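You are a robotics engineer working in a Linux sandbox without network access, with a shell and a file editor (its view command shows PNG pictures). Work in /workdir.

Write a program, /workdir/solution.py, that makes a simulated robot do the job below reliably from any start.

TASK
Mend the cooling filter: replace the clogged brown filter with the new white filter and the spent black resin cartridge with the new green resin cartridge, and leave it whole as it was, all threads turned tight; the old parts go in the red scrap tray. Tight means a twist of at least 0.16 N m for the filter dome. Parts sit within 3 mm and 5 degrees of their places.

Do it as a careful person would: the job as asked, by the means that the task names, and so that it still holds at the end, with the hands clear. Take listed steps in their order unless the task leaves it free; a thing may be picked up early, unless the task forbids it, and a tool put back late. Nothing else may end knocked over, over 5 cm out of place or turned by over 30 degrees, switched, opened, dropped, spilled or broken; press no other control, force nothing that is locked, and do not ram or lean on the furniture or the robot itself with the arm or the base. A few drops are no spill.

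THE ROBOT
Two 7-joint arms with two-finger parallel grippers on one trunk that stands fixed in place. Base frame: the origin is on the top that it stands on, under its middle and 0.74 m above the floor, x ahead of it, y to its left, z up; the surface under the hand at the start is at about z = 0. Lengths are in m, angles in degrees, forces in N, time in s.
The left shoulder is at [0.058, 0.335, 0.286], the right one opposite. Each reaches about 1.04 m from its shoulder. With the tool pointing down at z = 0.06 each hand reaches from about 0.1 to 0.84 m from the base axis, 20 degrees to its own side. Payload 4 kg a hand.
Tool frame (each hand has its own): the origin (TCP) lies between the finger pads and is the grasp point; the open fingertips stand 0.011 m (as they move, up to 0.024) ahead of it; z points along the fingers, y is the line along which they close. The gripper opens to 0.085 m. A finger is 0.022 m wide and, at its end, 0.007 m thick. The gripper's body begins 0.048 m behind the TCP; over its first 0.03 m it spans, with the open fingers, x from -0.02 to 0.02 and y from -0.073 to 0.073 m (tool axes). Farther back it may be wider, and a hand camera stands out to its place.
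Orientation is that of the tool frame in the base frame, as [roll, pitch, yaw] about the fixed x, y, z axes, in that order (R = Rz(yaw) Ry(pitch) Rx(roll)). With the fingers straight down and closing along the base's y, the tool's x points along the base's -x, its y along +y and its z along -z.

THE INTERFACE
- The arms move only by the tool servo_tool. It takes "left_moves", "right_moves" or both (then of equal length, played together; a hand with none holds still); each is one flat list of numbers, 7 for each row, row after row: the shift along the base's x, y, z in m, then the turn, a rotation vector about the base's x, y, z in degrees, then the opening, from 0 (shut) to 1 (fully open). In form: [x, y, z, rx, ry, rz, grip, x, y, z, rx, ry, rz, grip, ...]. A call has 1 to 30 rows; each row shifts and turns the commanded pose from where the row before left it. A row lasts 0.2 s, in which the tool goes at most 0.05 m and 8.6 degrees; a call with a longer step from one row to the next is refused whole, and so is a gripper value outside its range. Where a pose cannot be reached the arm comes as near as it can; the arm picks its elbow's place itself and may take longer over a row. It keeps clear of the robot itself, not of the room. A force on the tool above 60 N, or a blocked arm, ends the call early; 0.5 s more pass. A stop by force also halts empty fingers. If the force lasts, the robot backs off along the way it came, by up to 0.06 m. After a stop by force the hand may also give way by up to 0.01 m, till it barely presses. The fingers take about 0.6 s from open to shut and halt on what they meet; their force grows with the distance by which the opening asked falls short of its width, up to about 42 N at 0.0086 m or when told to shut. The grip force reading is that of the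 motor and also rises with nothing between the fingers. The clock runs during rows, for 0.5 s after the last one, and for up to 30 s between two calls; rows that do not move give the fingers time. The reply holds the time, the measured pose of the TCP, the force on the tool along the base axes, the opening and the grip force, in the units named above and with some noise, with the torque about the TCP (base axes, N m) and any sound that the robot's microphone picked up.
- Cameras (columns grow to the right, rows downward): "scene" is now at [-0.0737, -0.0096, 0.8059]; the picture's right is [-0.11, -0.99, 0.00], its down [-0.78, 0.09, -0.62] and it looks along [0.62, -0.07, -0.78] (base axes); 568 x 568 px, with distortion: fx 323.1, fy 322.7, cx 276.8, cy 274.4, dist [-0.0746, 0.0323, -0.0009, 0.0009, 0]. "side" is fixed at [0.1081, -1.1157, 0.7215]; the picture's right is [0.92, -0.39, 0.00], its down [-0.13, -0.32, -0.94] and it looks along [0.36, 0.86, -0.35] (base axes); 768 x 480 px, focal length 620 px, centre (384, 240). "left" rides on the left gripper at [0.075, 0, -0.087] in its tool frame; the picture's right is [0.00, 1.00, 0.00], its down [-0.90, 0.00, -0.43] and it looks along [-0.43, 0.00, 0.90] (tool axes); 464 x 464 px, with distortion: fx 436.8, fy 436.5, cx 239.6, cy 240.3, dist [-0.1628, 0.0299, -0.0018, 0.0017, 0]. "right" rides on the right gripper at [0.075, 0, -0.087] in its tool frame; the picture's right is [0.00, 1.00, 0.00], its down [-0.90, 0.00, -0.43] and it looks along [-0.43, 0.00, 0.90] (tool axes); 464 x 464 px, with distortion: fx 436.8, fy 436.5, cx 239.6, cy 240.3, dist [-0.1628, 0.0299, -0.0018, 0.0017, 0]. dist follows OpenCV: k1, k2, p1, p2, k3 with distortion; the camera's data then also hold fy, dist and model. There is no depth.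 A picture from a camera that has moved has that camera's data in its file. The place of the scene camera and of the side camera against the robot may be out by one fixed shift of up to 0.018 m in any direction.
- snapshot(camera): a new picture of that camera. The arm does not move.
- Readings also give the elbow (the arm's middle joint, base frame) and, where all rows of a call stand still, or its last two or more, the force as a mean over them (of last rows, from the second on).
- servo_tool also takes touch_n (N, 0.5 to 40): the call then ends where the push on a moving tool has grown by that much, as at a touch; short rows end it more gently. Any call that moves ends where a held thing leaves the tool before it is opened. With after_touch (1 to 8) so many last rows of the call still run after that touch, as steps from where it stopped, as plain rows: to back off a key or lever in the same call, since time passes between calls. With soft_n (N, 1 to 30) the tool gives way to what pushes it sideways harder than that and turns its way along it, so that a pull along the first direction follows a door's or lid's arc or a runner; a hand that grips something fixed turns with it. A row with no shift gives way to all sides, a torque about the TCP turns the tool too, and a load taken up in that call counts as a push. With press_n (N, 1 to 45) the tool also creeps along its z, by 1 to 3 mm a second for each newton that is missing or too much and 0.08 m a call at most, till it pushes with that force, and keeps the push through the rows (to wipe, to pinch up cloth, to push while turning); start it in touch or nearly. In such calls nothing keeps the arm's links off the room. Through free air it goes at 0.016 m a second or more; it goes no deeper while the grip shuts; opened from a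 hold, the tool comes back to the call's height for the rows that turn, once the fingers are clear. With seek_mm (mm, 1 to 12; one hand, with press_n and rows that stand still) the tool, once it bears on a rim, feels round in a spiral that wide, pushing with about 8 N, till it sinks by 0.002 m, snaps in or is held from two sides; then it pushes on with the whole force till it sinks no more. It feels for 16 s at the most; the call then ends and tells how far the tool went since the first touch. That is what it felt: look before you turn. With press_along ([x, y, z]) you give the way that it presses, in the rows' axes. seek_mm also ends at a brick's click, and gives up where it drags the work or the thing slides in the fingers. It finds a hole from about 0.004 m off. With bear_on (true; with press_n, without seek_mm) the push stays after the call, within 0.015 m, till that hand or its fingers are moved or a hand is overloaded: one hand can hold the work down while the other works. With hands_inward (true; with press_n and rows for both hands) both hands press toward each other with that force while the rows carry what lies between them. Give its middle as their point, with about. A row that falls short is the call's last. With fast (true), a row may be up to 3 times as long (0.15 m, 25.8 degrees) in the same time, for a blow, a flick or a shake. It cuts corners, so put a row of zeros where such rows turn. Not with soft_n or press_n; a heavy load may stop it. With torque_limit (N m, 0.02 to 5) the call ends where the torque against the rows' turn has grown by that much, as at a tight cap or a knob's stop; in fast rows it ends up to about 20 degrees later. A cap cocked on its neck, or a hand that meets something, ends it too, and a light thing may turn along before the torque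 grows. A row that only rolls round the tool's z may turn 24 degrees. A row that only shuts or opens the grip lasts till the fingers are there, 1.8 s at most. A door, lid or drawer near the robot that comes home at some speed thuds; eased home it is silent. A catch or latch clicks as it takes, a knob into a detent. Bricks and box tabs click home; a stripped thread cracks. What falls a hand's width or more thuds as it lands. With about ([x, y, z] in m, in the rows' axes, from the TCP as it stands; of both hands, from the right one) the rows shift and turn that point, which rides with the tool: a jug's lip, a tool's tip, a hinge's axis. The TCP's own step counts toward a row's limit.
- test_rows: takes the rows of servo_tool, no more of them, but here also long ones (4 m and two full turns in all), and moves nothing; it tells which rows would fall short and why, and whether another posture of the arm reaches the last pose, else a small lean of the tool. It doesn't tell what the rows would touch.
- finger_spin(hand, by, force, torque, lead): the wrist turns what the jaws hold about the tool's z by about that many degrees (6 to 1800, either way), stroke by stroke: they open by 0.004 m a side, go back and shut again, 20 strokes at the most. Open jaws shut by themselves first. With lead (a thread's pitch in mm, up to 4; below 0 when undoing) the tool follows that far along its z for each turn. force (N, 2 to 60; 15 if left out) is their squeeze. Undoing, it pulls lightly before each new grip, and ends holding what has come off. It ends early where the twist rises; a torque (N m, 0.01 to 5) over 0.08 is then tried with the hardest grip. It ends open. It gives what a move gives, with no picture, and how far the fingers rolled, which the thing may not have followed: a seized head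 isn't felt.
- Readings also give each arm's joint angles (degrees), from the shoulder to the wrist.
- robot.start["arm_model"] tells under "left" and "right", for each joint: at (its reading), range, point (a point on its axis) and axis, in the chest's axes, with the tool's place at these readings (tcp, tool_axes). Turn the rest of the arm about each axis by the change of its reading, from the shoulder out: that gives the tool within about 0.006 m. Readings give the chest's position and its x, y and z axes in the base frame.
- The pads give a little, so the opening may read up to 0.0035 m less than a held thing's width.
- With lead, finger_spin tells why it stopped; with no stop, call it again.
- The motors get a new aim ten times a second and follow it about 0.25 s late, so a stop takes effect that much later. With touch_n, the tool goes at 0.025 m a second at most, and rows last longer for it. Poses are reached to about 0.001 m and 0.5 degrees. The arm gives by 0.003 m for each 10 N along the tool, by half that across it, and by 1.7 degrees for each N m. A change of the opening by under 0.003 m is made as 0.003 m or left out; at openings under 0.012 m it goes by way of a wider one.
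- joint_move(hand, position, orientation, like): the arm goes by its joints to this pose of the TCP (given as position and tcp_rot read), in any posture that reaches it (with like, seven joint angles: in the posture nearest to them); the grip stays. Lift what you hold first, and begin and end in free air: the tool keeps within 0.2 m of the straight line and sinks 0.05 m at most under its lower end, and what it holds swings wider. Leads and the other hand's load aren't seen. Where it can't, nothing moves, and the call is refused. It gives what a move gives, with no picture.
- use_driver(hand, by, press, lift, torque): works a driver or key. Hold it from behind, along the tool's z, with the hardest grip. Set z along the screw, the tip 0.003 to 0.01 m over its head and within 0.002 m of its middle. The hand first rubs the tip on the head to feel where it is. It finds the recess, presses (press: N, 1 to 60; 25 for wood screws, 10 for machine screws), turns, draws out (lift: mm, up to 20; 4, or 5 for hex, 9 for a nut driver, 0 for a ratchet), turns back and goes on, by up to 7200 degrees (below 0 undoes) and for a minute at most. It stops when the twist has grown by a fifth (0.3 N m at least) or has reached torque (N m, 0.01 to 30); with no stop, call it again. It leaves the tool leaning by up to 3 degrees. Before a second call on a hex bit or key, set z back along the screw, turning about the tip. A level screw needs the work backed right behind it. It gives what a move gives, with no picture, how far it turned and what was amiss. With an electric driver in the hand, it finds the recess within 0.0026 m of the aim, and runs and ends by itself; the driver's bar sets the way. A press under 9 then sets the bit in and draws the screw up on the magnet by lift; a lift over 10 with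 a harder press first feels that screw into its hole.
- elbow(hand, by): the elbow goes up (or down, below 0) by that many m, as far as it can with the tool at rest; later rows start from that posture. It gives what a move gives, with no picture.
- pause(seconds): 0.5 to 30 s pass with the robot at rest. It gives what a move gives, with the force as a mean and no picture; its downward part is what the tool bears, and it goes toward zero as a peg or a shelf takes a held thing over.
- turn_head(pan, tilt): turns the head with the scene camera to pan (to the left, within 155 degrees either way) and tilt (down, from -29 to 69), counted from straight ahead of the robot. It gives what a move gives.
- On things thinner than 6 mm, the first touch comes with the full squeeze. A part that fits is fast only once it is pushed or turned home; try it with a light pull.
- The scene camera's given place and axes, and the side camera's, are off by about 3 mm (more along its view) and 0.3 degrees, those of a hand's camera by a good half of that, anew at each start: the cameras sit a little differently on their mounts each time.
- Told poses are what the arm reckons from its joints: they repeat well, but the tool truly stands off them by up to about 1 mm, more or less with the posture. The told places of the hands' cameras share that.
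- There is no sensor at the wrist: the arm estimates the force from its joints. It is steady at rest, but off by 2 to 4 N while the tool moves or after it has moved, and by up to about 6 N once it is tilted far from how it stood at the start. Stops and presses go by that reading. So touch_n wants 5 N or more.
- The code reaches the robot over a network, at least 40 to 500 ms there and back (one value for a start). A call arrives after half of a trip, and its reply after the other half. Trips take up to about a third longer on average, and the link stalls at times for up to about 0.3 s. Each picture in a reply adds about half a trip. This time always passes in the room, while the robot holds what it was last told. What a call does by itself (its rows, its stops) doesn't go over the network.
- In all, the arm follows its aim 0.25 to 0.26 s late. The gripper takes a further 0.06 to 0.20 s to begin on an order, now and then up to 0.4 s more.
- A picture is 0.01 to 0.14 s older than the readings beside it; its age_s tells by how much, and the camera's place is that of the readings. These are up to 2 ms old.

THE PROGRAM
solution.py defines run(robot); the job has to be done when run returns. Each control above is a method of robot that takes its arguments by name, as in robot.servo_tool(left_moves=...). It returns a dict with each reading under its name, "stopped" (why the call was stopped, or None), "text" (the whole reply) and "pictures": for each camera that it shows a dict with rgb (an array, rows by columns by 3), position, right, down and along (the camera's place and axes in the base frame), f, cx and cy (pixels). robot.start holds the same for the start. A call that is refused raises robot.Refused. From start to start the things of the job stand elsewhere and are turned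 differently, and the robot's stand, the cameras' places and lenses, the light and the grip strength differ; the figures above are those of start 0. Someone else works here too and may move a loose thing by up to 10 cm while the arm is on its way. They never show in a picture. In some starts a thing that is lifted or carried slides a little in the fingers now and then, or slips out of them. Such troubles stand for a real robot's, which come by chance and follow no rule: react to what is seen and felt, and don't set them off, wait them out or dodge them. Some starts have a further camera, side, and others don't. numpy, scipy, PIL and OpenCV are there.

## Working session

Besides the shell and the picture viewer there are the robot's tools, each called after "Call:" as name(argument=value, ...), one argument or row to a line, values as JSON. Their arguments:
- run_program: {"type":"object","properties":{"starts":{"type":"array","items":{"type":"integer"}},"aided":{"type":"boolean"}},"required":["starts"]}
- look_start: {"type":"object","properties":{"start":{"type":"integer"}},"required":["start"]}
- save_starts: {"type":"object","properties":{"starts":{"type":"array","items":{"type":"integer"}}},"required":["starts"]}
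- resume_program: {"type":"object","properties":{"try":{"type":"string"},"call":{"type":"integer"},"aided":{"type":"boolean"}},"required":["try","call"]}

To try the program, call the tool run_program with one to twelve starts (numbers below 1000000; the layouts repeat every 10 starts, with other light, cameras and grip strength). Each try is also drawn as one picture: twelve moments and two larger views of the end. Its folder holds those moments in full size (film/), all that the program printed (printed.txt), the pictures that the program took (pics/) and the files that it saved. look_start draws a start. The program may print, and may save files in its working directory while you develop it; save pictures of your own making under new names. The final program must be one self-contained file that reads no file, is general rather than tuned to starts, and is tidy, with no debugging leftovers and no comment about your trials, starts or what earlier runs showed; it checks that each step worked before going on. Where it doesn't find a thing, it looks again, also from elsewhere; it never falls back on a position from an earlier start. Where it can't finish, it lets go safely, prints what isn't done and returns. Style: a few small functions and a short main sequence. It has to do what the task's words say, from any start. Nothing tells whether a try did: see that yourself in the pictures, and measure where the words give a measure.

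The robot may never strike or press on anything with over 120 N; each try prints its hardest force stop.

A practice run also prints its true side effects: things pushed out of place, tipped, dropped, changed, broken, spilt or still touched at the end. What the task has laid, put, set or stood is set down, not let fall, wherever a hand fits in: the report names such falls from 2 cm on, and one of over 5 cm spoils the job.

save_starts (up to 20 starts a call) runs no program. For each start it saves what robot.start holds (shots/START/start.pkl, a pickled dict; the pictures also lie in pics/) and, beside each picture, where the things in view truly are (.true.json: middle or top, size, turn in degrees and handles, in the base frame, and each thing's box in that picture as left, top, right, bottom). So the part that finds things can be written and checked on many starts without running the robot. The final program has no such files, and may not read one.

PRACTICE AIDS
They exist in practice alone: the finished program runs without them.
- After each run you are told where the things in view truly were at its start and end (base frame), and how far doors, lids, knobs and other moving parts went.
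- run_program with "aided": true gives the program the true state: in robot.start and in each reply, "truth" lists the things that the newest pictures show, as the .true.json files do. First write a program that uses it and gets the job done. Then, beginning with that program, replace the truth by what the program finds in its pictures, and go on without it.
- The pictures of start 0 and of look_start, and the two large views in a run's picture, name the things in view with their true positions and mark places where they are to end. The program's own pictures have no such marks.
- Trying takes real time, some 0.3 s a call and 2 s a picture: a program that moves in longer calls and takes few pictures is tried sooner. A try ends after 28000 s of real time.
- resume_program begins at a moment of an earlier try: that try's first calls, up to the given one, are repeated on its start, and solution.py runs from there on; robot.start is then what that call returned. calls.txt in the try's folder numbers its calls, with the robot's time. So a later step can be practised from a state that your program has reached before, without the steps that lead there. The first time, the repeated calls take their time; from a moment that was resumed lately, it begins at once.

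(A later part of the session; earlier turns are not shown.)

View /workdir/runs/018_start9/film.png

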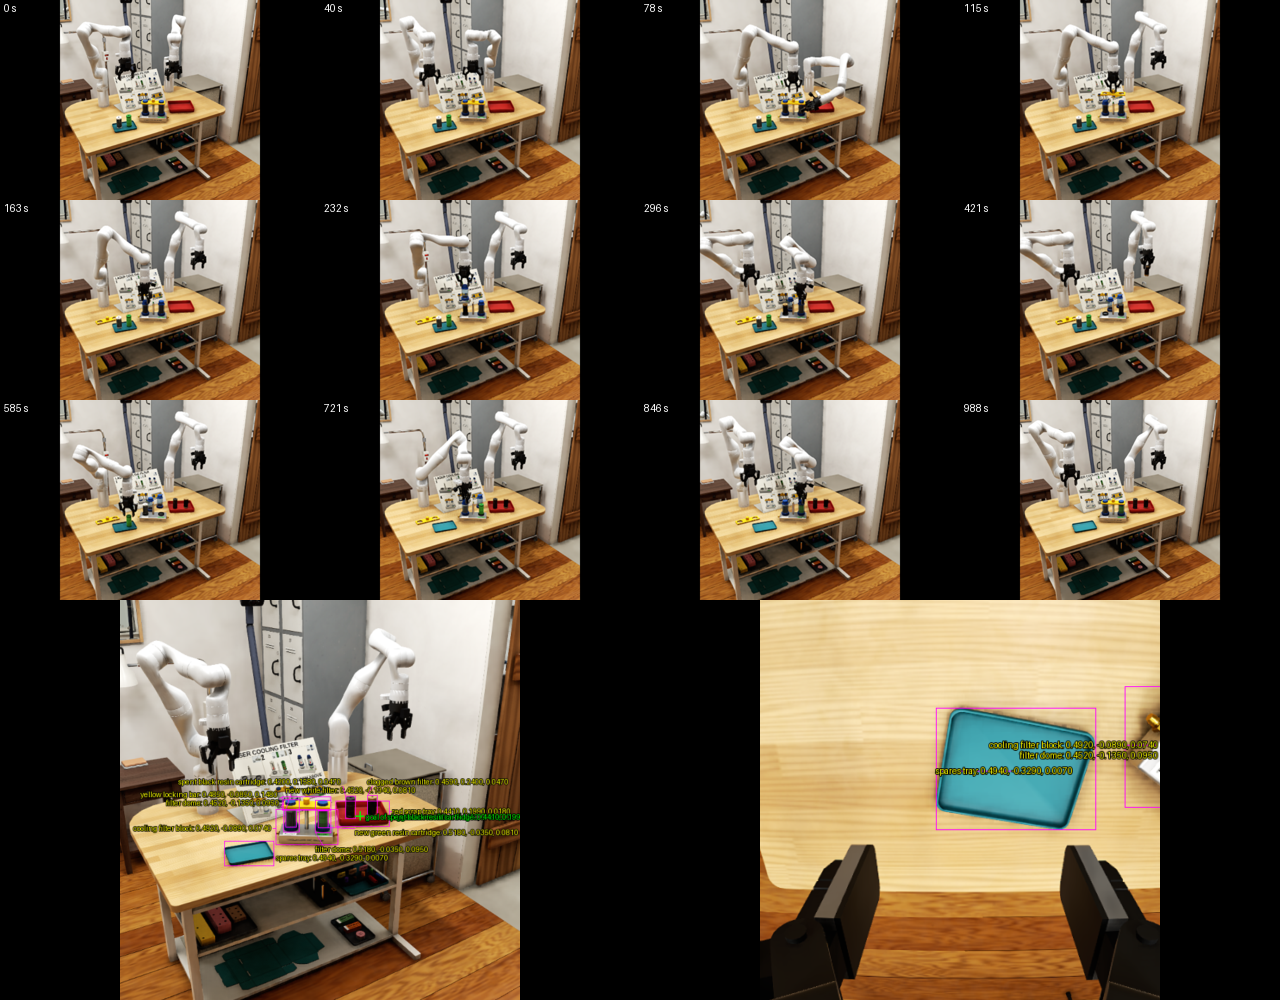

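```bash
cd /workdir; wc -l dev/final.py dev/hook.py; cat dev/final.py
```

```text
  807 dev/final.py
   60 dev/hook.py
  867 total
"""Mend the cooling filter: bar off, domes off, cartridges changed, domes on tight, bar on.

The hand cameras find the parts; touch, twist and sound tell when a part is home.
Lengths are in metres and angles in degrees. A pose is the x, y, z of the middle of a
thing's top, and the yaw of a hand that takes it; a long thing lies across that yaw.
"""
from contextlib import contextmanager, suppress
from functools import partial

import cv2
import numpy as np
from scipy.optimize import least_squares
from scipy.spatial.transform import Rotation as Rot

UP = np.array([0.0, 0.0, 1.0])
STILL = [0.0] * 6
WIDE = 0.085
TRIES = 4
LOOK_HEIGHT = 0.34
LOOKOUTS = [(0, 0), (-0.08, 0), (-0.04, -0.13), (-0.04, 0.13), (0.06, 0)]

# The make of the filter: heights above the table, spacing and thread.
TRAY_FLOOR, TRAY_RIM, BLOCK_TOP = 0.004, 0.035, 0.038
DOME_TIGHT, DOME_LOOSE, BAR_HOME = 0.151, 0.160, 0.165
SOCKET_OFFSET, PITCH, THREAD = 0.06, 0.003, 1080
STROKE = 230


class Stuck(Exception):
    """A step can't be finished."""


class Dropped(Exception):
    """The held part has left the fingers."""


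# ---------------------------------------------------------------- geometry

def heading(yaw):
    angle = np.radians(yaw)
    return np.stack([np.cos(angle), np.sin(angle), 0 * angle], -1)


def at(place, z):
    return np.array([place[0], place[1], z])


def apart(a, b):
    return np.hypot(a[0] - b[0], a[1] - b[1])


def wrap(angle, period=360):
    return (angle + period / 2) % period - period / 2


def attitude(yaw, lean=0.0):
    """The tool's turn: fingers down, camera toward the robot at yaw 0."""
    return Rot.from_euler("ZY", [yaw, lean + 180], degrees=True)


def placed(points, pose):
    return points @ np.array([heading(pose[3]), heading(pose[3] + 90), UP]) + pose[:3]


def circle(radius, z=0.0, y=0.0, count=60):
    """Rows of point and tangent round a disc, or round a hole if the radius is negative."""
    out = heading(np.arange(count) * 360 / count)
    return np.hstack([out * abs(radius) + [0, y, z], np.cross(UP, out) * np.sign(radius)])


def silhouette(eye, rings, hiding=()):
    """The arcs of stacked rings (radius, height) that no other ring covers."""
    arcs = []
    for radius, z in rings:
        arc = circle(radius, z)
        for other, level in (*rings, *hiding):
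            crossing = eye + (arc[:, :3] - eye) * (level - eye[2]) / (z - eye[2])
            arc = arc[np.hypot(crossing[:, 0], crossing[:, 1]) > other - 1e-5]
        arcs.append(arc)
    return np.vstack(arcs)


# ---------------------------------------------------------------- pictures

class View:
    """A picture and its camera, corrected by the error of the camera's mount."""

    def __init__(self, picture, error):
        axes = np.column_stack([picture[key] for key in ("right", "down", "along")])
        self.picture = picture
        self.eye = np.asarray(picture["position"]) + axes @ error[:3]
        self.axes = axes @ Rot.from_rotvec(error[3:]).as_matrix()
        self.rgb = np.asarray(picture["rgb"], np.float32)

    def project(self, points):
        lens = self.picture
        ray = (points - self.eye) @ self.axes
        x, y = np.moveaxis(np.clip(ray[..., :2] / np.maximum(ray[..., 2:], 1e-3), -1, 1), -1, 0)
        k1, k2, p1, p2, k3 = lens.get("dist", np.zeros(5))
        r = x * x + y * y
        scale = 1 + r * (k1 + r * (k2 + r * k3))
        u = x * scale + 2 * p1 * x * y + p2 * (r + 2 * x * x)
        v = y * scale + 2 * p2 * x * y + p1 * (r + 2 * y * y)
        return np.stack([lens["f"] * u + lens["cx"], lens.get("fy", lens["f"]) * v + lens["cy"]], -1)

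    def colour(self, name, blur=0.7):
        """How much each pixel has of that colour."""
        rgb = cv2.GaussianBlur(self.rgb, None, blur)
        r, g, b = np.moveaxis(rgb, -1, 0)
        scale = 400 / (r + g + b + 60)
        yellow = scale * (np.minimum(r, g) - b)
        return {"any": rgb, "dark": -g, "lit blue": np.maximum(b - r, 0), "yellow": yellow,
                "blue": scale * (b - np.maximum(r, g)), "red": scale * (r - g - abs(g - b)),
                "table": np.minimum.reduce([yellow - 12, 75 - yellow, 125 - scale * (r - b), g - 50])}[name]

    def plan(self, image, z, near, half):
        """The image redrawn from straight above on the level z, a cell to the millimetre."""
        steps = np.arange(-half, half, 0.001)
        grid = np.stack(np.meshgrid(near[0] + steps, near[1] + steps, [z], indexing="ij"), -1)[:, :, 0]
        return grid, sample(image, self.project(grid))

    def tint(self, middle):
        """The name of the colour of a round top."""
        r, g, b = np.median(sample(self.rgb, self.project(middle + circle(0.012)[None, :, :3]))[0], 0)
        shades = {"blue": b > 1.3 * max(r, g), "green": g > 1.25 * max(r, b),
                  "brown": r > 1.4 * b and r > 60, "white": min(r, g, b) > 95, "black": max(r, g, b) <= 95}
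        return next((name for name, fits in shades.items() if fits), None)


def sample(image, pixels):
    return cv2.remap(image, pixels.astype(np.float32), None, cv2.INTER_LINEAR, borderValue=[np.nan] * 3)


def rounds(view, z, near, radii, clearness):
    """The middles of concentric round edges on the level z, the nearest first."""
    grid, rgb = view.plan(np.log(view.rgb + 25), z, near, 0.28)
    gx, gy = np.nan_to_num(np.gradient(cv2.GaussianBlur(rgb, None, 0.8), axis=(0, 1)))
    turn = ((gx + 1j * gy) ** 2).sum(2) / ((gx ** 2 + gy ** 2).sum(2) + 0.002)
    steps = np.arange(-26, 27) / 1000
    spot = steps[:, None] + 1j * steps
    rings = [np.exp(-0.5 * ((abs(spot) - radius) / 0.0007) ** 2) for radius in radii]
    kernel = np.mean([ring / ring.sum() for ring in rings], 0) * np.exp(2j * np.angle(spot))
    score = cv2.filter2D(turn.real, -1, kernel.real) + cv2.filter2D(turn.imag, -1, kernel.imag)
    peaks = (score == cv2.dilate(score, np.ones((21, 21)))) & (score > clearness)
    return sorted(grid[peaks], key=partial(apart, near))


def patch(view, colour, level, z, near, covers):
    """The pose on the level z at which a flat shape best covers a colour; a list of one or none."""
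    grid, values = view.plan(view.colour(colour, 1), z, near, 0.3)
    grid, mask = grid[::2, ::2], np.float32(values > level)[::2, ::2]
    steps = np.arange(-72, 73) * 0.002
    spots = np.stack(np.meshgrid(steps, steps, [0], indexing="ij"), -1)[:, :, 0]
    best, poses = 0.6, []
    for yaw in range(-90, 90, 2):
        x, y = abs(spots @ heading(yaw)), abs(spots @ heading(yaw + 90))
        inside = covers(x, y, 0)
        border = covers(x, y, 0.01) & ~inside
        score = cv2.filter2D(mask, -1, inside / inside.sum() - border / border.sum(), borderType=cv2.BORDER_CONSTANT)
        if score.max() > best:
            best, poses = score.max(), [np.r_[grid.reshape(-1, 3)[score.argmax()], yaw]]
    return poses


def edges(view, image, curve, pose, reach):
    """Where edges cross a curve's normals: pixels, normals and strengths, nan off the picture."""
    pixels = view.project(placed(curve[:, :3], pose))
    along = view.project(placed(curve[:, :3] + 1e-4 * curve[:, 3:], pose)) - pixels
    along /= np.linalg.norm(along, axis=1, keepdims=True) + 1e-9
    normal = along[:, ::-1] * [-1, 1]
    steps = np.arange(-reach - 1, reach + 1.1, 0.5)
    lines = pixels[:, None] + steps[:, None] * normal[:, None]
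    profile = np.mean([sample(image, lines + side * along[:, None]) for side in (-1, 0, 1)], 0)
    drop = profile[:, :-4] - profile[:, 4:]
    drop = np.nan_to_num(np.linalg.norm(drop, axis=2) if drop.ndim == 3 else drop)
    peaks = (drop[:, 1:-1] >= drop[:, :-2]) & (drop[:, 1:-1] > drop[:, 2:])
    merit = peaks * np.sqrt(np.maximum(drop[:, 1:-1], 0)) * np.exp(-0.5 * (steps[3:-3] / reach) ** 2)
    best = merit.argmax(1) + 1
    a, b, c = (drop[np.arange(len(best)), best + k] for k in (-1, 0, 1))
    offset = steps[best + 2] + 0.25 * np.clip((a - c) / np.minimum(a - 2 * b + c, -1e-6), -1, 1)
    shown = ((pixels > 0) & (pixels < image.shape[1::-1])).all(1)
    return pixels + offset[:, None] * normal, normal, np.where(shown, b * (merit.max(1) > 0), np.nan)


def fit(views, shape, guess, slack, capture=0.004):
    """The pose at which a shape's outline lies on edges in all views, and the share that does."""
    images = [view.colour(shape.colour) for view in views]
    pose, slack = np.array(guess, float), np.array(slack, float)
    free = np.flatnonzero(slack)
    widest = max(4, capture * views[-1].picture["f"] / np.linalg.norm(views[-1].eye - pose[:3]))
    for reach in (*np.geomspace(widest, 2.5, 5), 2.5):
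        curves = [shape.outline(placed(view.eye - pose[:3], np.r_[0, 0, 0, -pose[3]])) for view in views]
        seen = [edges(*each, pose, reach) for each in zip(views, images, curves)]
        found, normal, strength = map(np.concatenate, zip(*seen))

        def misses(trial):
            pixels = [view.project(placed(curve[:, :3], trial)) for view, curve in zip(views, curves)]
            return ((np.vstack(pixels) - found) * normal).sum(1)

        for _ in range(4):
            error = misses(pose)
            slope = np.column_stack([misses(pose + 1e-3 * step) - error for step in np.diag(slack)[free]]) / 1e-3
            weight = 0.2 * (strength > 12) / (1 + (4 * error / reach) ** 2) ** 2
            pull = slope.T @ (weight * error) + (pose - guess)[free] / slack[free]
            pose[free] -= slack[free] * np.linalg.solve(slope.T * weight @ slope + np.eye(len(free)), pull)
    hits = np.split((strength > 12) & (abs(misses(pose)) < 1.5), np.cumsum([len(c) for c in curves])[:-1])
    return pose, min(hit.sum() / max(np.isfinite(each[2]).sum(), 20) for hit, each in zip(hits, seen))


# ---------------------------------------------------------------- things

class Thing:
    """Something to look for, with the pose at which it was last seen."""
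    levels = ()       # other heights at which its top may be
    yaw_slack = 0     # 0 for round things
    match = 0.5       # the share of its outline that has to show

    def __init__(self, name, pose, tint=None):
        self.name, self.pose, self.tint = name, np.array(pose, float), tint

    def guesses(self, view, z):
        middles = rounds(view, z, self.pose, self.radii, self.clearness)
        return [np.r_[middle, self.pose[3]] for middle in middles if view.tint(middle) == self.tint]

    def find(self, view):
        """Its pose in this view, or None. Only close to its old place may it be at another height."""
        guesses = [guess for z in (self.pose[2], *self.levels) for guess in self.guesses(view, z)]
        close = [guess for guess in guesses if apart(guess, self.pose) < 0.05]
        for guess in close + [guess for guess in guesses if abs(guess[2] - self.pose[2]) < 0.001]:
            pose, match = fit([view], self, guess, [0.005, 0.005, 0, self.yaw_slack])
            if match > self.match:
                return pose
        return None


class Cap(Thing):
    """The top of a screwed-down dome."""
    colour, radii, clearness, match = "lit blue", [0.0185], 0.45, 0.3

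    def outline(self, eye):
        return circle(0.0185)


class Block(Thing):
    """The filter block, known by its two caps."""
    colour = Cap.colour
    yaw_slack = 5

    def outline(self, eye):
        return np.vstack([circle(0.0185, y=side * SOCKET_OFFSET) for side in (-1, 1)])

    def guesses(self, view, z):
        caps = [m for m in rounds(view, z, self.pose, Cap.radii, Cap.clearness) if view.tint(m) == "blue"]
        return [np.r_[(a + b) / 2, np.degrees(np.arctan2(a[0] - b[0], b[1] - a[1]))] for a in caps for b in caps
                if b[1] > a[1] and abs(apart(a, b) - 2 * SOCKET_OFFSET) < 0.008]

    def socket(self, side, z):
        """The pose above the left (1) or right (-1) socket, for a hand of that side."""
        return np.r_[at(placed(np.array([0, side * SOCKET_OFFSET, 0]), self.pose), z), self.pose[3] + side * 45]


class Socket(Thing):
    """An empty threaded neck."""
    colour = "dark"

    def outline(self, eye):
        return np.vstack([silhouette(eye, [(0.0228, 0.011), (0.0228, 0)]), circle(0.005, count=20)])

    def guesses(self, view, z):
        middles = rounds(view, z + 0.006, self.pose, [0.0235, 0.0187, 0.005], 0.7)
        return [np.r_[at(middle, z), self.pose[3]] for middle in middles]


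class ScrapTray(Thing):
    def covers(self, x, y, margin):
        return (x < 0.085 + margin) & (y < 0.1 + margin)

    def find(self, view):
        return next(iter(patch(view, "red", 55, TRAY_RIM, self.pose, self.covers)), None)


class Part(Thing):
    """A thing to handle. Each kind gives its height, its width in the fingers, their opening
    on the way there, the TCP's rise over its top, and the TCP's height for carrying it."""
    span = 0          # how far it stretches to each side beyond a round part

    def loosen(self, hand):
        """Pull it gently until it comes up."""
        start = hand.pos
        for _ in range(8):
            hand.go(hand.aim + 0.004 * UP, step=0.002, rest=2)
            if hand.pos[2] > start[2] + 0.007:
                return
        hand.go(start, step=0.005)
        raise Stuck(f"the {self.name} does not come off")


class Cartridge(Part):
    colour, radii, clearness, match = "any", [0.0186, 0.005], 0.5, 0.45
    height, width, opening, rise, carry = 0.085, 0.037, 0.058, -0.005, 0.25
    levels = (height + TRAY_FLOOR, height + BLOCK_TOP, height + BLOCK_TOP + 0.011)

    def outline(self, eye):
        return np.vstack([circle(0.0186, -0.001), circle(0.005, -0.001, count=20)])


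class Dome(Part):
    colour, radii, clearness = "blue", Cap.radii, Cap.clearness
    height, width, opening, rise, carry = 0.113, 0.040, 0.062, 0.005, 0.28
    levels = (height, DOME_LOOSE, DOME_TIGHT)

    def outline(self, eye):
        head = [(0.0188, -0.001), (0.0252, -0.021), (0.0252, -0.027)]
        collar = [(0.0283, -0.098), (0.0278, -0.111)]
        return np.vstack([silhouette(eye, head), silhouette(eye, collar, [*head, (0.026, -0.06)])])

    def loosen(self, hand):
        """Unscrew it, as far as it is on its thread, until a light pull lifts it."""
        for _ in range(9):
            top = self.pose[2]
            on_thread = DOME_TIGHT - 0.005 < top < DOME_LOOSE
            if not on_thread and not hand.feel(top + self.rise + 0.015, force=9):
                return
            hand.regrip(at(self.pose, top + self.rise), -STROKE / 2)
            hand.roll(STROKE)
            self.pose[2] = min(top + PITCH * STROKE / 360, DOME_LOOSE)
        raise Stuck(f"the {self.name} does not come off")


class Bar(Part):
    colour, yaw_slack, match = "yellow", 10, 0.3
    height, width, opening, rise, carry, span = 0.034, 0.024, 0.043, 0.001, 0.24, 0.06
    levels = (height, BAR_HOME, BAR_HOME + 0.02)

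    def outline(self, eye):
        sides = [[-s * 0.027, s * y, 0, 0, -s, 0] for s in (-1, 1) for y in np.linspace(-0.084, 0.084, 40)]
        ends = [[x, s * 0.088, 0, -s, 0, 0] for s in (-1, 1) for x in np.linspace(-0.022, 0.022, 12)]
< truncated lines 342-441 >
...r down to z. True if the hand meets something, and does so twice."""
        for _ in range(8):
            if self.go(at(self.aim, z), step=0.005, touch_n=force):
                return False
            met = self.pos[2]
            further = met + np.clip(z - met, -0.012, 0.012)
            if not self.go(at(self.aim, further), step=0.003, touch_n=force) and abs(self.pos[2] - met) < 0.0015:
                break
        return True

    def roll(self, by, step=24, lead=PITCH, **options):
        """Turn about the fingers' axis, rising with the thread. False if the hand was stopped."""
        count = int(max(1, np.ceil(abs(by) / step)))
        turn, shift = -by * self.aim_rot.apply(UP), UP * lead * by / 360
        self.aim, self.yaw = self.aim + shift, self.yaw + by
        self.aim_rot = Rot.from_rotvec(turn, degrees=True) * self.aim_rot
        return self.play([[*shift / count, *turn / count]] * count, **options)

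    def regrip(self, pos, wrist):
        """Take a dome's cap anew, with the wrist turned that far from the middle of its range."""
        self.jaws(Dome.width + 0.01)
        self.go(pos)
        self.roll(self.side * 150 + wrist - self.yaw, lead=0)
        self.jaws(0)

    def jaws(self, opening):
        self.grip = opening
        self.play([STILL])

    def press(self, force, rows=6, **options):
        self.play([STILL] * rows, press_n=force, press_along=[0, 0, -1], **options)

    def look(self):
        return View(self.robot.snapshot(camera=self.name)["pictures"][self.name], self.mount_error)


# ---------------------------------------------------------------- finding and handling

def sight(hand, thing, height, ahead=0.0):
    """Stand over a thing, or that far ahead of it, and note its pose; look round while it isn't seen."""
    def stand():
        return at(thing.pose, height) + ahead * heading(thing.pose[3])

    lookouts = [at(thing.pose, LOOK_HEIGHT) + [x, y, 0] for x, y in LOOKOUTS]
    goal = stand()
    for _ in range(len(LOOKOUTS) + TRIES):
        with suppress(Stuck):
            hand.travel(goal, thing.pose[3])
        view = hand.look()
        pose = thing.find(view)
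        if pose is not None:
            thing.pose = pose
            if np.linalg.norm(stand() - goal) < 0.01 and abs(pose[3] - hand.yaw) < 10:
                return view
            goal = stand()
        elif lookouts:
            goal = lookouts.pop(0)
        else:
            break
    raise Stuck(f"the {thing.name} is not to be seen")


def calibrate(hand, block):
    """Find how the camera sits on its mount by looking at the block's caps from several sides."""
    for _ in range(TRIES):
        sight(hand, block, LOOK_HEIGHT, -0.04)
        sightings = []
        for turn, height in ((0, 0.32), (0, 0.23), (90, 0.23), (180, 0.23), (180, 0.30)):
            hand.move(at(block.pose, height), block.pose[3] + hand.side * turn)
            view = hand.look()
            for side in (-1, 1):
                pose, match = fit([view], Cap("cap", block.pose), block.socket(side, DOME_TIGHT), [0.01, 0.01, 0.005, 0], 0.008)
                if match > 0.7:
                    sightings.append((view.picture, side, view.project(pose[:3])))

        def misses(unknown):
            block.pose[[0, 1, 3]] = unknown[6:]
            pixels = [View(picture, unknown[:6]).project(block.socket(side, DOME_TIGHT)[:3]) - pixel
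                      for picture, side, pixel in sightings]
            return np.r_[np.ravel(pixels) / 0.6, unknown[:3] / 0.002, unknown[3:6] / 0.004]

        best = least_squares(misses, np.r_[hand.mount_error, block.pose[[0, 1, 3]]], x_scale=[0.001] * 8 + [0.1])
        if len(sightings) >= 8 and np.std(misses(best.x)) < 1.5:
            hand.mount_error = best.x[:6]
            return hand.home()
    raise Stuck(f"the {hand.name} camera's views of the block don't agree")


def measure(part, above, close):
    """A part's pose, with its height, from a view from above and a close one; None if they disagree."""
    pose, match = fit([above, close], part, part.pose, [0.005, 0.005, 0.005, part.yaw_slack], 0.005)
    return pose if match > 0.7 * part.match and apart(pose, part.pose) < 0.007 else None


def in_hand(hand):
    """The pose of the held part, which may have sunk or turned in the fingers."""
    part, view = hand.load, hand.look()
    guesses = [np.r_[hand.pos - (part.rise + sunk) * UP, hand.yaw] for sunk in (0, 0.005, 0.01, 0.015)]
    fits = [fit([view], part, guess, [0.0005, 0.0005, 0.01, part.yaw_slack], 0.008 if part.span else 0.004) for guess in guesses]
    return max(fits, key=lambda found: found[1])[0]


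def grasp(hand, part):
    """Find a part and shut the fingers on it. False if it wasn't there after all."""
    hand.jaws(part.opening)
    above = sight(hand, part, part.carry)
    hand.settle(at(part.pose, part.carry), part.pose[3])
    if hand.feel(part.pose[2] + part.rise, force=8):
        return False
    pose = measure(part, above, hand.look())
    if pose is None:
        return False
    part.pose = pose
    hand.settle(pose[:3] + part.rise * UP, pose[3])
    hand.jaws(0)
    return abs(hand.opening - part.width) < 0.004


def take(hand, part):
    """Lift a part out of its place, and go for it again if it gets away."""
    for _ in range(TRIES):
        with suppress(Dropped):
            if grasp(hand, part):
                part.loosen(hand)
                hand.load = part
                hand.go(at(hand.aim, part.carry), step=0.02)
                return
    raise Stuck(f"the {part.name} can't be picked up")


def lower(hand, place):
    """Lower the held part by touch. True if it came to rest at the place's height."""
    part = hand.load
    seat = place[2] + part.rise
    hand.travel(at(place, part.carry), place[3])
    hand.settle(at(place, part.carry))
    if not hand.feel(seat + 0.04):
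        hand.settle(at(place, seat + 0.04), hand.yaw + place[3] - in_hand(hand)[3])
        if hand.feel(seat - 0.012) and abs(in_hand(hand)[2] - place[2]) < 0.006:
            part.pose = np.array(place)
            return True
    hand.go(at(hand.aim, part.carry), step=0.02)
    return False


def release(hand):
    part, hand.load = hand.load, None
    hand.jaws(part.opening)
    hand.anchor()


def stands(hand, part):
    """Draw the open hand up, and see whether the part stays where it was put."""
    hand.move(hand.aim, part.pose[3])
    close = hand.look()
    hand.move(at(hand.aim, part.carry))
    pose = measure(part, hand.look(), close)
    if pose is None:
        return False
    sits, part.pose = abs(pose[2] - part.pose[2]) < 0.003, pose
    return sits


def bring(hand, part, find_place, fasten=None):
    """Put a part on the place that find_place() shows, fasten it there, and check it."""
    for _ in range(TRIES + 2):
        with suppress(Dropped):
            if hand.load is None:
                take(hand, part)
            if lower(hand, find_place(hand)):
                fast = fasten is None or fasten(hand, part)
                release(hand)
                if stands(hand, part) and fast:
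                    return
    raise Stuck(f"the {part.name} does not go into its place")


# ---------------------------------------------------------------- places

def bare_spot(hand):
    """A place on the bare table, in front of the work, with room round the held part."""
    part = hand.load
    for y in hand.side * np.array([0.40, 0.12] if part.span else [0.12, 0.30, -0.04, 0.44]):
        hand.travel(np.array([0.37, y, LOOK_HEIGHT]), 0)
        view = hand.look()
        grid, table = view.plan(view.colour("table", 1.5), 0, (0.35, y), 0.22)
        room = cv2.distanceTransform(np.uint8(np.pad(table > 0, 1)), cv2.DIST_L2, 5)[1:-1, 1:-1] / 1000
        room = cv2.erode(room, np.ones((1, int(2000 * part.span) + 1))) * (abs(grid[..., 0] - 0.36) < 0.06)
        best = np.unravel_index(np.argmax(np.minimum(room, 0.075) - 0.02 * abs(grid[..., 1] - y)), room.shape)
        if room[best] > 0.05:
            return np.r_[at(grid[best], part.height), 0]
    raise Stuck(f"there is no room on the table for the {part.name}")


def scrap_spot(tray, end, hand):
    sight(hand, tray, LOOK_HEIGHT, -0.06)
    middle = placed(np.array([0, end * 0.045, 0]), tray.pose)
    return np.r_[at(middle, TRAY_FLOOR + Cartridge.height), tray.pose[3] + hand.side * 45]


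def socket_spot(socket, hand):
    sight(hand, socket, Cartridge.carry)
    return socket.pose + [0, 0, Cartridge.height, 0]


def neck_spot(cartridge, play, hand):
    """The neck is hidden; it lies under its cartridge, off by the play that was seen before."""
    sight(hand, cartridge, Dome.carry, 0.045)
    return np.r_[at(cartridge.pose[:3] + play, DOME_LOOSE), cartridge.pose[3]]


def post_spot(block, hand):
    sight(hand, block, Bar.carry, 0.045)
    return np.r_[at(block.pose, BAR_HOME + 0.002), block.pose[3]]


# ---------------------------------------------------------------- fastenings

def screw_down(hand, dome):
    """Turn briskly while the thread runs free, then slowly until the dome turns no more."""
    turned = room = stops = 0
    while turned < THREAD + 360:
        if room < 30:
            top = max(DOME_LOOSE - PITCH * turned / 360, DOME_TIGHT)
            hand.regrip(at(dome.pose, top + dome.rise), STROKE / 2)
            room = STROKE
        free, yaw = THREAD - 55 - turned, hand.yaw
        if free > 10 and not stops:
            through = hand.roll(-min(room, free), torque_limit=0.5)
        else:
            through = hand.roll(-27, step=0.9, torque_limit=0.35)
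        gained = yaw - hand.yaw
        turned, room = turned + gained, room - gained
        stops = 0 if through else 1 if gained > 4 else stops + 1
        if stops > 1 + (free > 10):
            dome.pose[2] = DOME_TIGHT
            return turned > THREAD - 40
    return False


def snap_home(hand, bar):
    """Press the bar down until it snaps, and try it with a light pull."""
    for force in (15, 25, 30, 35, 40, 45, 45):
        hand.press(force)
        if "snap" in hand.text:
            break
    hand.press(1, rows=10)
    hand.anchor()
    seat = hand.aim
    hand.go(seat + 0.005 * UP, step=0.002, rest=3)
    holds = hand.pos[2] < seat[2] + 0.002
    hand.go(seat, step=0.002, rest=1)
    bar.pose[2] = BAR_HOME
    return holds


@contextmanager
def held_down(hand, block):
    """Hold the loose block down by the nearer dome, from the side."""
    def withdraw():
        hand.jaws(WIDE)
        hand.anchor()
        hand.move(body + 0.1 * back)
        hand.move(hand.aim + 0.1 * UP)
        hand.home()

    for _ in range(TRIES):
        cap = Cap("cap", block.socket(hand.side, DOME_TIGHT), "blue")
        yaw = hand.side * np.clip(90 + hand.side * block.pose[3], 70, 95)
        body, back = at(cap.pose, 0.085), -attitude(yaw, 70).apply(UP)
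        hand.move(body + 0.1 * back + 0.1 * UP, yaw, 70)
        hand.go(body + 0.07 * back, step=0.02, rest=1)
        seen = cap.find(hand.look())
        if seen is not None and apart(seen, body) < 0.01 and hand.go(body + 0.005 * back, step=0.015, rest=1, touch_n=10):
            hand.jaws(0)
            if abs(hand.opening - 0.051) < 0.004:
                break
        withdraw()
        sight(hand, block, LOOK_HEIGHT, -0.04)
        hand.home()
    else:
        raise Stuck("the block can't be held")
    hand.press(20, bear_on=True)
    try:
        yield
    finally:
        hand.press(1)
        withdraw()


# ---------------------------------------------------------------- the job

class Job:
    def __init__(self, robot):
        self.left, self.right = Hand(robot, "left"), Hand(robot, "right")
        self.block = Block("filter block", [0.46, 0, DOME_TIGHT, 0])
        self.tray = ScrapTray("scrap tray", [0.46, 0.28, TRAY_RIM, 0])
        self.bar, self.domes, self.necks = None, [], []

    def look_round(self):
        self.left.home()
        calibrate(self.right, self.block)
        calibrate(self.left, self.block)

    def remove_bar(self):
        self.bar = Bar("locking bar", np.r_[at(self.block.pose, BAR_HOME), self.block.pose[3]])
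        with held_down(self.left, self.block):
            take(self.right, self.bar)
        bring(self.right, self.bar, bare_spot)

    def remove_domes(self):
        for hand in (self.right, self.left):
            self.domes.append(Dome("dome", self.block.socket(hand.side, DOME_TIGHT), "blue"))
            bring(hand, self.domes[-1], bare_spot)
            hand.home()

    def replace(self, old_tint, new_tint, side):
        old = Cartridge(f"{old_tint} cartridge", self.block.socket(side, BLOCK_TOP + Cartridge.height), old_tint)
        old.pose[3] = self.block.pose[3] + 45
        take(self.left, old)
        socket = Socket("empty socket", np.r_[at(old.pose, BLOCK_TOP), self.block.pose[3] - 45])
        bring(self.left, old, partial(scrap_spot, self.tray, -side))
        self.left.home()
        new = Cartridge(f"{new_tint} cartridge", [0.48, -0.28, TRAY_FLOOR + Cartridge.height, -45], new_tint)
        bring(self.right, new, partial(socket_spot, socket))
        self.necks.append((new, socket.pose[:3] - new.pose[:3]))
        self.right.home()

    def refit_domes(self):
        self.necks.sort(key=lambda neck: neck[0].pose[1])
        for hand, dome, (cartridge, play) in zip((self.right, self.left), self.domes, self.necks):
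            cartridge.pose[3] = self.block.pose[3] + hand.side * 45
            bring(hand, dome, partial(neck_spot, cartridge, play), screw_down)
            hand.home()

    def refit_bar(self):
        bring(self.right, self.bar, partial(post_spot, self.block), snap_home)


def let_go(hand):
    """Set down what the hand still holds, and take it out of the way."""
    with suppress(Stuck, Dropped):
        if hand.load:
            with suppress(Stuck):
                hand.travel(at(bare_spot(hand), hand.load.carry), 0)
            hand.feel(hand.load.height - 0.02)
    hand.load = None
    with suppress(Stuck):
        hand.jaws(Dome.opening)
        hand.anchor()
        hand.home()


def run(robot):
    job = Job(robot)
    steps = [("find the filter block", job.look_round),
             ("take off the locking bar", job.remove_bar),
             ("unscrew the domes", job.remove_domes),
             ("replace the filter", partial(job.replace, "brown", "white", -1)),
             ("replace the resin cartridge", partial(job.replace, "black", "green", 1)),
             ("screw the domes on tight", job.refit_domes),
             ("put the locking bar back", job.refit_bar)]
    try:
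        while steps:
            steps[0][1]()
            steps.pop(0)
        print("The cooling filter is mended.")
    except (Stuck, robot.Refused) as trouble:
        print(f"Stopped: {trouble}. Not done: {'; '.join(what for what, _ in steps)}.")
    for hand in sorted((job.left, job.right), key=lambda hand: abs(hand.pos[1])):
        let_go(hand)
```

```bash
cd /workdir; cat dev/hook.py; ls runs | tail -20
```

```text
# ================= development trace =================
import json as _json, traceback as _tb
np.set_printoptions(precision=4, suppress=True, linewidth=220)
_T, _NOW, _PICS, _DEPTH = [], [0.0], [], [0]
def _say(*a):
    _T.append(f"{_NOW[0]:6.1f} " + "  " * _DEPTH[0] + " ".join(str(x) for x in a)); open("trace.txt", "w").write("\n".join(_T))
def _fmt(x):
    if isinstance(x, Hand): return x.name[0].upper()
    if isinstance(x, Thing): return x.name
    if isinstance(x, (View, partial)) or callable(x): return ""
    return str(x)
def _trace(owner, name, enter=False):
    f = owner[name] if isinstance(owner, dict) else getattr(owner, name)
    def g(*a, **k):
        label = name + "(" + " ".join(filter(None, map(_fmt, a))) + ")"
        if enter: _say(">", label); _DEPTH[0] += 1
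        try: r = f(*a, **k)
        except BaseException as e:
            _DEPTH[0] -= enter; _say("!!", label, repr(e)); raise
        _DEPTH[0] -= enter
        h = next((x for x in a if isinstance(x, Hand)), None)
        _say("<" if enter else "=", label, _fmt(r), *([h.pos, round(float(h.yaw), 1), h.opening, _LAST.get(h.name)] if h else []), *(["q", round(_Q[0], 2), "pic", len(_PICS)] if name in ("find", "measure", "in_hand") else []))
        return r
    if isinstance(owner, dict): owner[name] = g
    else: setattr(owner, name, g)
_LAST, _Q = {}, [0]
_fit = fit
def fit(*a, **k):
    r = _fit(*a, **k); _Q[0] = float(r[1]); return r
_read = Hand.read
def _read2(s, r):
    _read(s, r); _NOW[0] = r.get("time", 0); _LAST[s.name] = (r[s.name + "_ft_force"], r[s.name + "_wrist_torque"][2], np.round(r[s.name + "_joint angles"]).astype(int).tolist())
    x = [l for l in r.get("text", "").split("\n") if l and not l.startswith(("left", "right", "chest", "head", "time", "truth")) and "as much as was asked" not in l and "torque grew" not in l]
    if x and _NOW[0]: _say("   !", s.name, [l[:150] for l in x])
Hand.read = _read2
_look = Hand.look
def _look2(s):
    v = _look(s); _PICS.append(dict(hand=s.name, time=_NOW[0], pos=s.pos.tolist(), yaw=float(s.yaw), err=s.mount_error.tolist())); _json.dump(_PICS, open("pics.json", "w")); return v
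Hand.look = _look2
_move = Hand.move
def _move2(s, pos, *a, **k):
    t = _NOW[0]; anchors = _A[0]
    try: _move(s, pos, *a, **k)
    finally:
        if _A[0] != anchors: _say("   ? move retried", s.name, _A[0] - anchors, np.array(pos), s.pos, a, _LAST.get(s.name))
Hand.move = _move2
_A = [0]; _anchor = Hand.anchor
def _anchor2(s): _A[0] += 1; _anchor(s)
Hand.anchor = _anchor2
for _n in ("calibrate", "take", "bring", "screw_down", "snap_home", "let_go"): _trace(globals(), _n, True)
for _n in ("measure", "in_hand", "grasp", "lower", "stands", "bare_spot", "scrap_spot", "socket_spot", "neck_spot", "post_spot"): _trace(globals(), _n)
_trace(Thing, "find"); _trace(ScrapTray, "find"); _trace(Hand, "feel"); _trace(Hand, "press"); _trace(Part, "loosen"); _trace(Dome, "loosen")
_roll = Hand.roll
def _roll2(s, by, **k):
    y = s.yaw; r = _roll(s, by, **k)
    if "torque_limit" in k: _say("roll", round(by), r, "gained", round(y - s.yaw, 1), s.pos, _LAST.get(s.name))
    return r
Hand.roll = _roll2
016_start4
016_start5
017_start10
017_start1000
017_start11
017_start13
017_start148
017_start259
017_start26
017_start37
017_start6
017_start7
017_start8
017_start9
018_start10
018_start2
018_start3
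018_start6
018_start8
018_start9
```

```bash
cd /workdir; sed -n 336,445p dev/final.py
```

```text
        sides = [[-s * 0.027, s * y, 0, 0, -s, 0] for s in (-1, 1) for y in np.linspace(-0.084, 0.084, 40)]
        ends = [[x, s * 0.088, 0, -s, 0, 0] for s in (-1, 1) for x in np.linspace(-0.022, 0.022, 12)]
        curve = np.vstack([sides, ends, *(circle(-0.0215, y=s * SOCKET_OFFSET) for s in (-1, 1))])
        facing = ((eye - curve[:, :3]) * np.cross(curve[:, 3:], UP)).sum(1)
        curve[:, 2] = np.where(facing > 0, -0.034, -0.024)
        return curve[(facing < -0.03) | (np.arange(len(curve)) < len(sides + ends))]

    def covers(self, x, y, margin):
        return (x < 0.028 + margin) & (y < 0.088 + margin) & (np.hypot(x, y - SOCKET_OFFSET) > 0.0215 - margin)

    def guesses(self, view, z):
        return [pose + [0, 0, 0.024, 0] for pose in patch(view, "yellow", 75, z - 0.024, self.pose, self.covers)]


# ---------------------------------------------------------------- arms

class Hand:
    """One arm: its readings, its commanded pose (aim, yaw, lean) and the part it holds."""

    def __init__(self, robot, name):
        self.robot, self.name, self.side = robot, name, 1 if name == "left" else -1
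        self.grip, self.load, self.mount_error = WIDE, None, np.zeros(6)
        self.read(robot.start)
        self.anchor()

    def read(self, reply):
        self.pos = np.array(reply[f"{self.name}_position"], float)
        self.rot = Rot.from_euler("xyz", reply[f"{self.name}_tcp_rot"], degrees=True)
        self.opening = reply[f"{self.name}_opening"]
        self.wrist = reply[f"{self.name}_joint angles"][6]
        self.text = reply.get("text", "")

    def anchor(self):
        """Take the measured pose for the commanded one. The wrist joint tells the yaw's whole turns."""
        axes = self.rot.as_matrix()
        rough = self.side * (150 - self.wrist)
        lean = np.degrees(np.arctan2(axes[2, 0], -axes[2, 2]))
        self.aim, self.aim_rot = self.pos.copy(), self.rot
        self.yaw = rough + wrap(np.degrees(np.arctan2(-axes[0, 1], axes[1, 1])) - rough)
        self.lean = lean if abs(lean) > 20 else 0.0

    def play(self, rows, **options):
        """Run rows of shift and turn. False if they were stopped."""
        for first in range(0, len(rows), 30):
            moves = [float(v) for row in rows[first:first + 30] for v in (*row, self.grip / WIDE)]
            reply = self.robot.servo_tool(**{f"{self.name}_moves": moves}, **options)
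            self.read(reply)
            if self.load and (self.opening < self.load.width / 2 or "left the tool" in self.text):
                part, self.load = self.load, None
                part.pose[:2] = self.pos[:2]
                self.anchor()
                raise Dropped(f"the {part.name} slipped out of the fingers")
            if reply["stopped"]:
                self.anchor()
                return False
        return True

    def go(self, pos, yaw=None, lean=None, step=0.04, rest=0, **options):
        """Go in a straight line. False if the hand was stopped."""
        old = np.array([self.yaw, self.lean])
        new = np.array([self.yaw if yaw is None else yaw, self.lean if lean is None else lean])
        askew = (self.aim_rot * attitude(*old).inv()).as_rotvec(degrees=True)
        shift = np.array(pos, float) - self.aim
        turn = np.linalg.norm(new - old) + np.linalg.norm(askew)
        count = int(np.ceil(max(1, np.linalg.norm(shift) / step, turn / 7.5)))
        rows = []
        for share in np.arange(1, count + 1) / count:
            rot = Rot.from_rotvec((1 - share) * askew, degrees=True) * attitude(*(old + share * (new - old)))
            rows.append([*shift / count, *(rot * self.aim_rot.inv()).as_rotvec(degrees=True)])
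            self.aim_rot = rot
        self.aim, (self.yaw, self.lean) = self.aim + shift, new
        return self.play(rows + [STILL] * rest, **options)

    def move(self, pos, yaw=None, lean=None, rest=1):
        """Go there, and check that the hand arrived."""
        yaw, lean = self.yaw if yaw is None else yaw, self.lean if lean is None else lean
        for _ in range(3):
            self.go(pos, yaw, lean, rest=rest)
            if np.linalg.norm(self.pos - pos) < 0.0035 and (self.rot * attitude(yaw, lean).inv()).magnitude() < 0.03:
                return
            self.anchor()
        raise Stuck(f"the {self.name} hand can't get to {np.round(pos, 2)}")

    def settle(self, pos, yaw=None):
        """Move there and take out what sideways error is left."""
        self.move(pos, yaw)
        for _ in range(2):
            if apart(pos, self.pos) > 0.0004:
                self.go(self.aim + at(pos - self.pos, 0), rest=1)

    def travel(self, pos, yaw):
        """Up to a height that clears everything, then across."""
        clear = self.load.carry if self.load else Bar.carry
        if self.aim[2] < clear - 0.005:
            self.move(at(self.aim, clear), rest=0)
        self.move(pos, yaw, 0)

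    def home(self):
        self.travel(np.array([0.42, self.side * 0.38, 0.32]), 0)

    def feel(self, z, force=7):
        """Go slowly up or down to z. True if the hand meets something, and does so twice."""
        for _ in range(8):
            if self.go(at(self.aim, z), step=0.005, touch_n=force):
                return False
            met = self.pos[2]
            further = met + np.clip(z - met, -0.012, 0.012)
            if not self.go(at(self.aim, further), step=0.003, touch_n=force) and abs(self.pos[2] - met) < 0.0015:
                break
        return True
```

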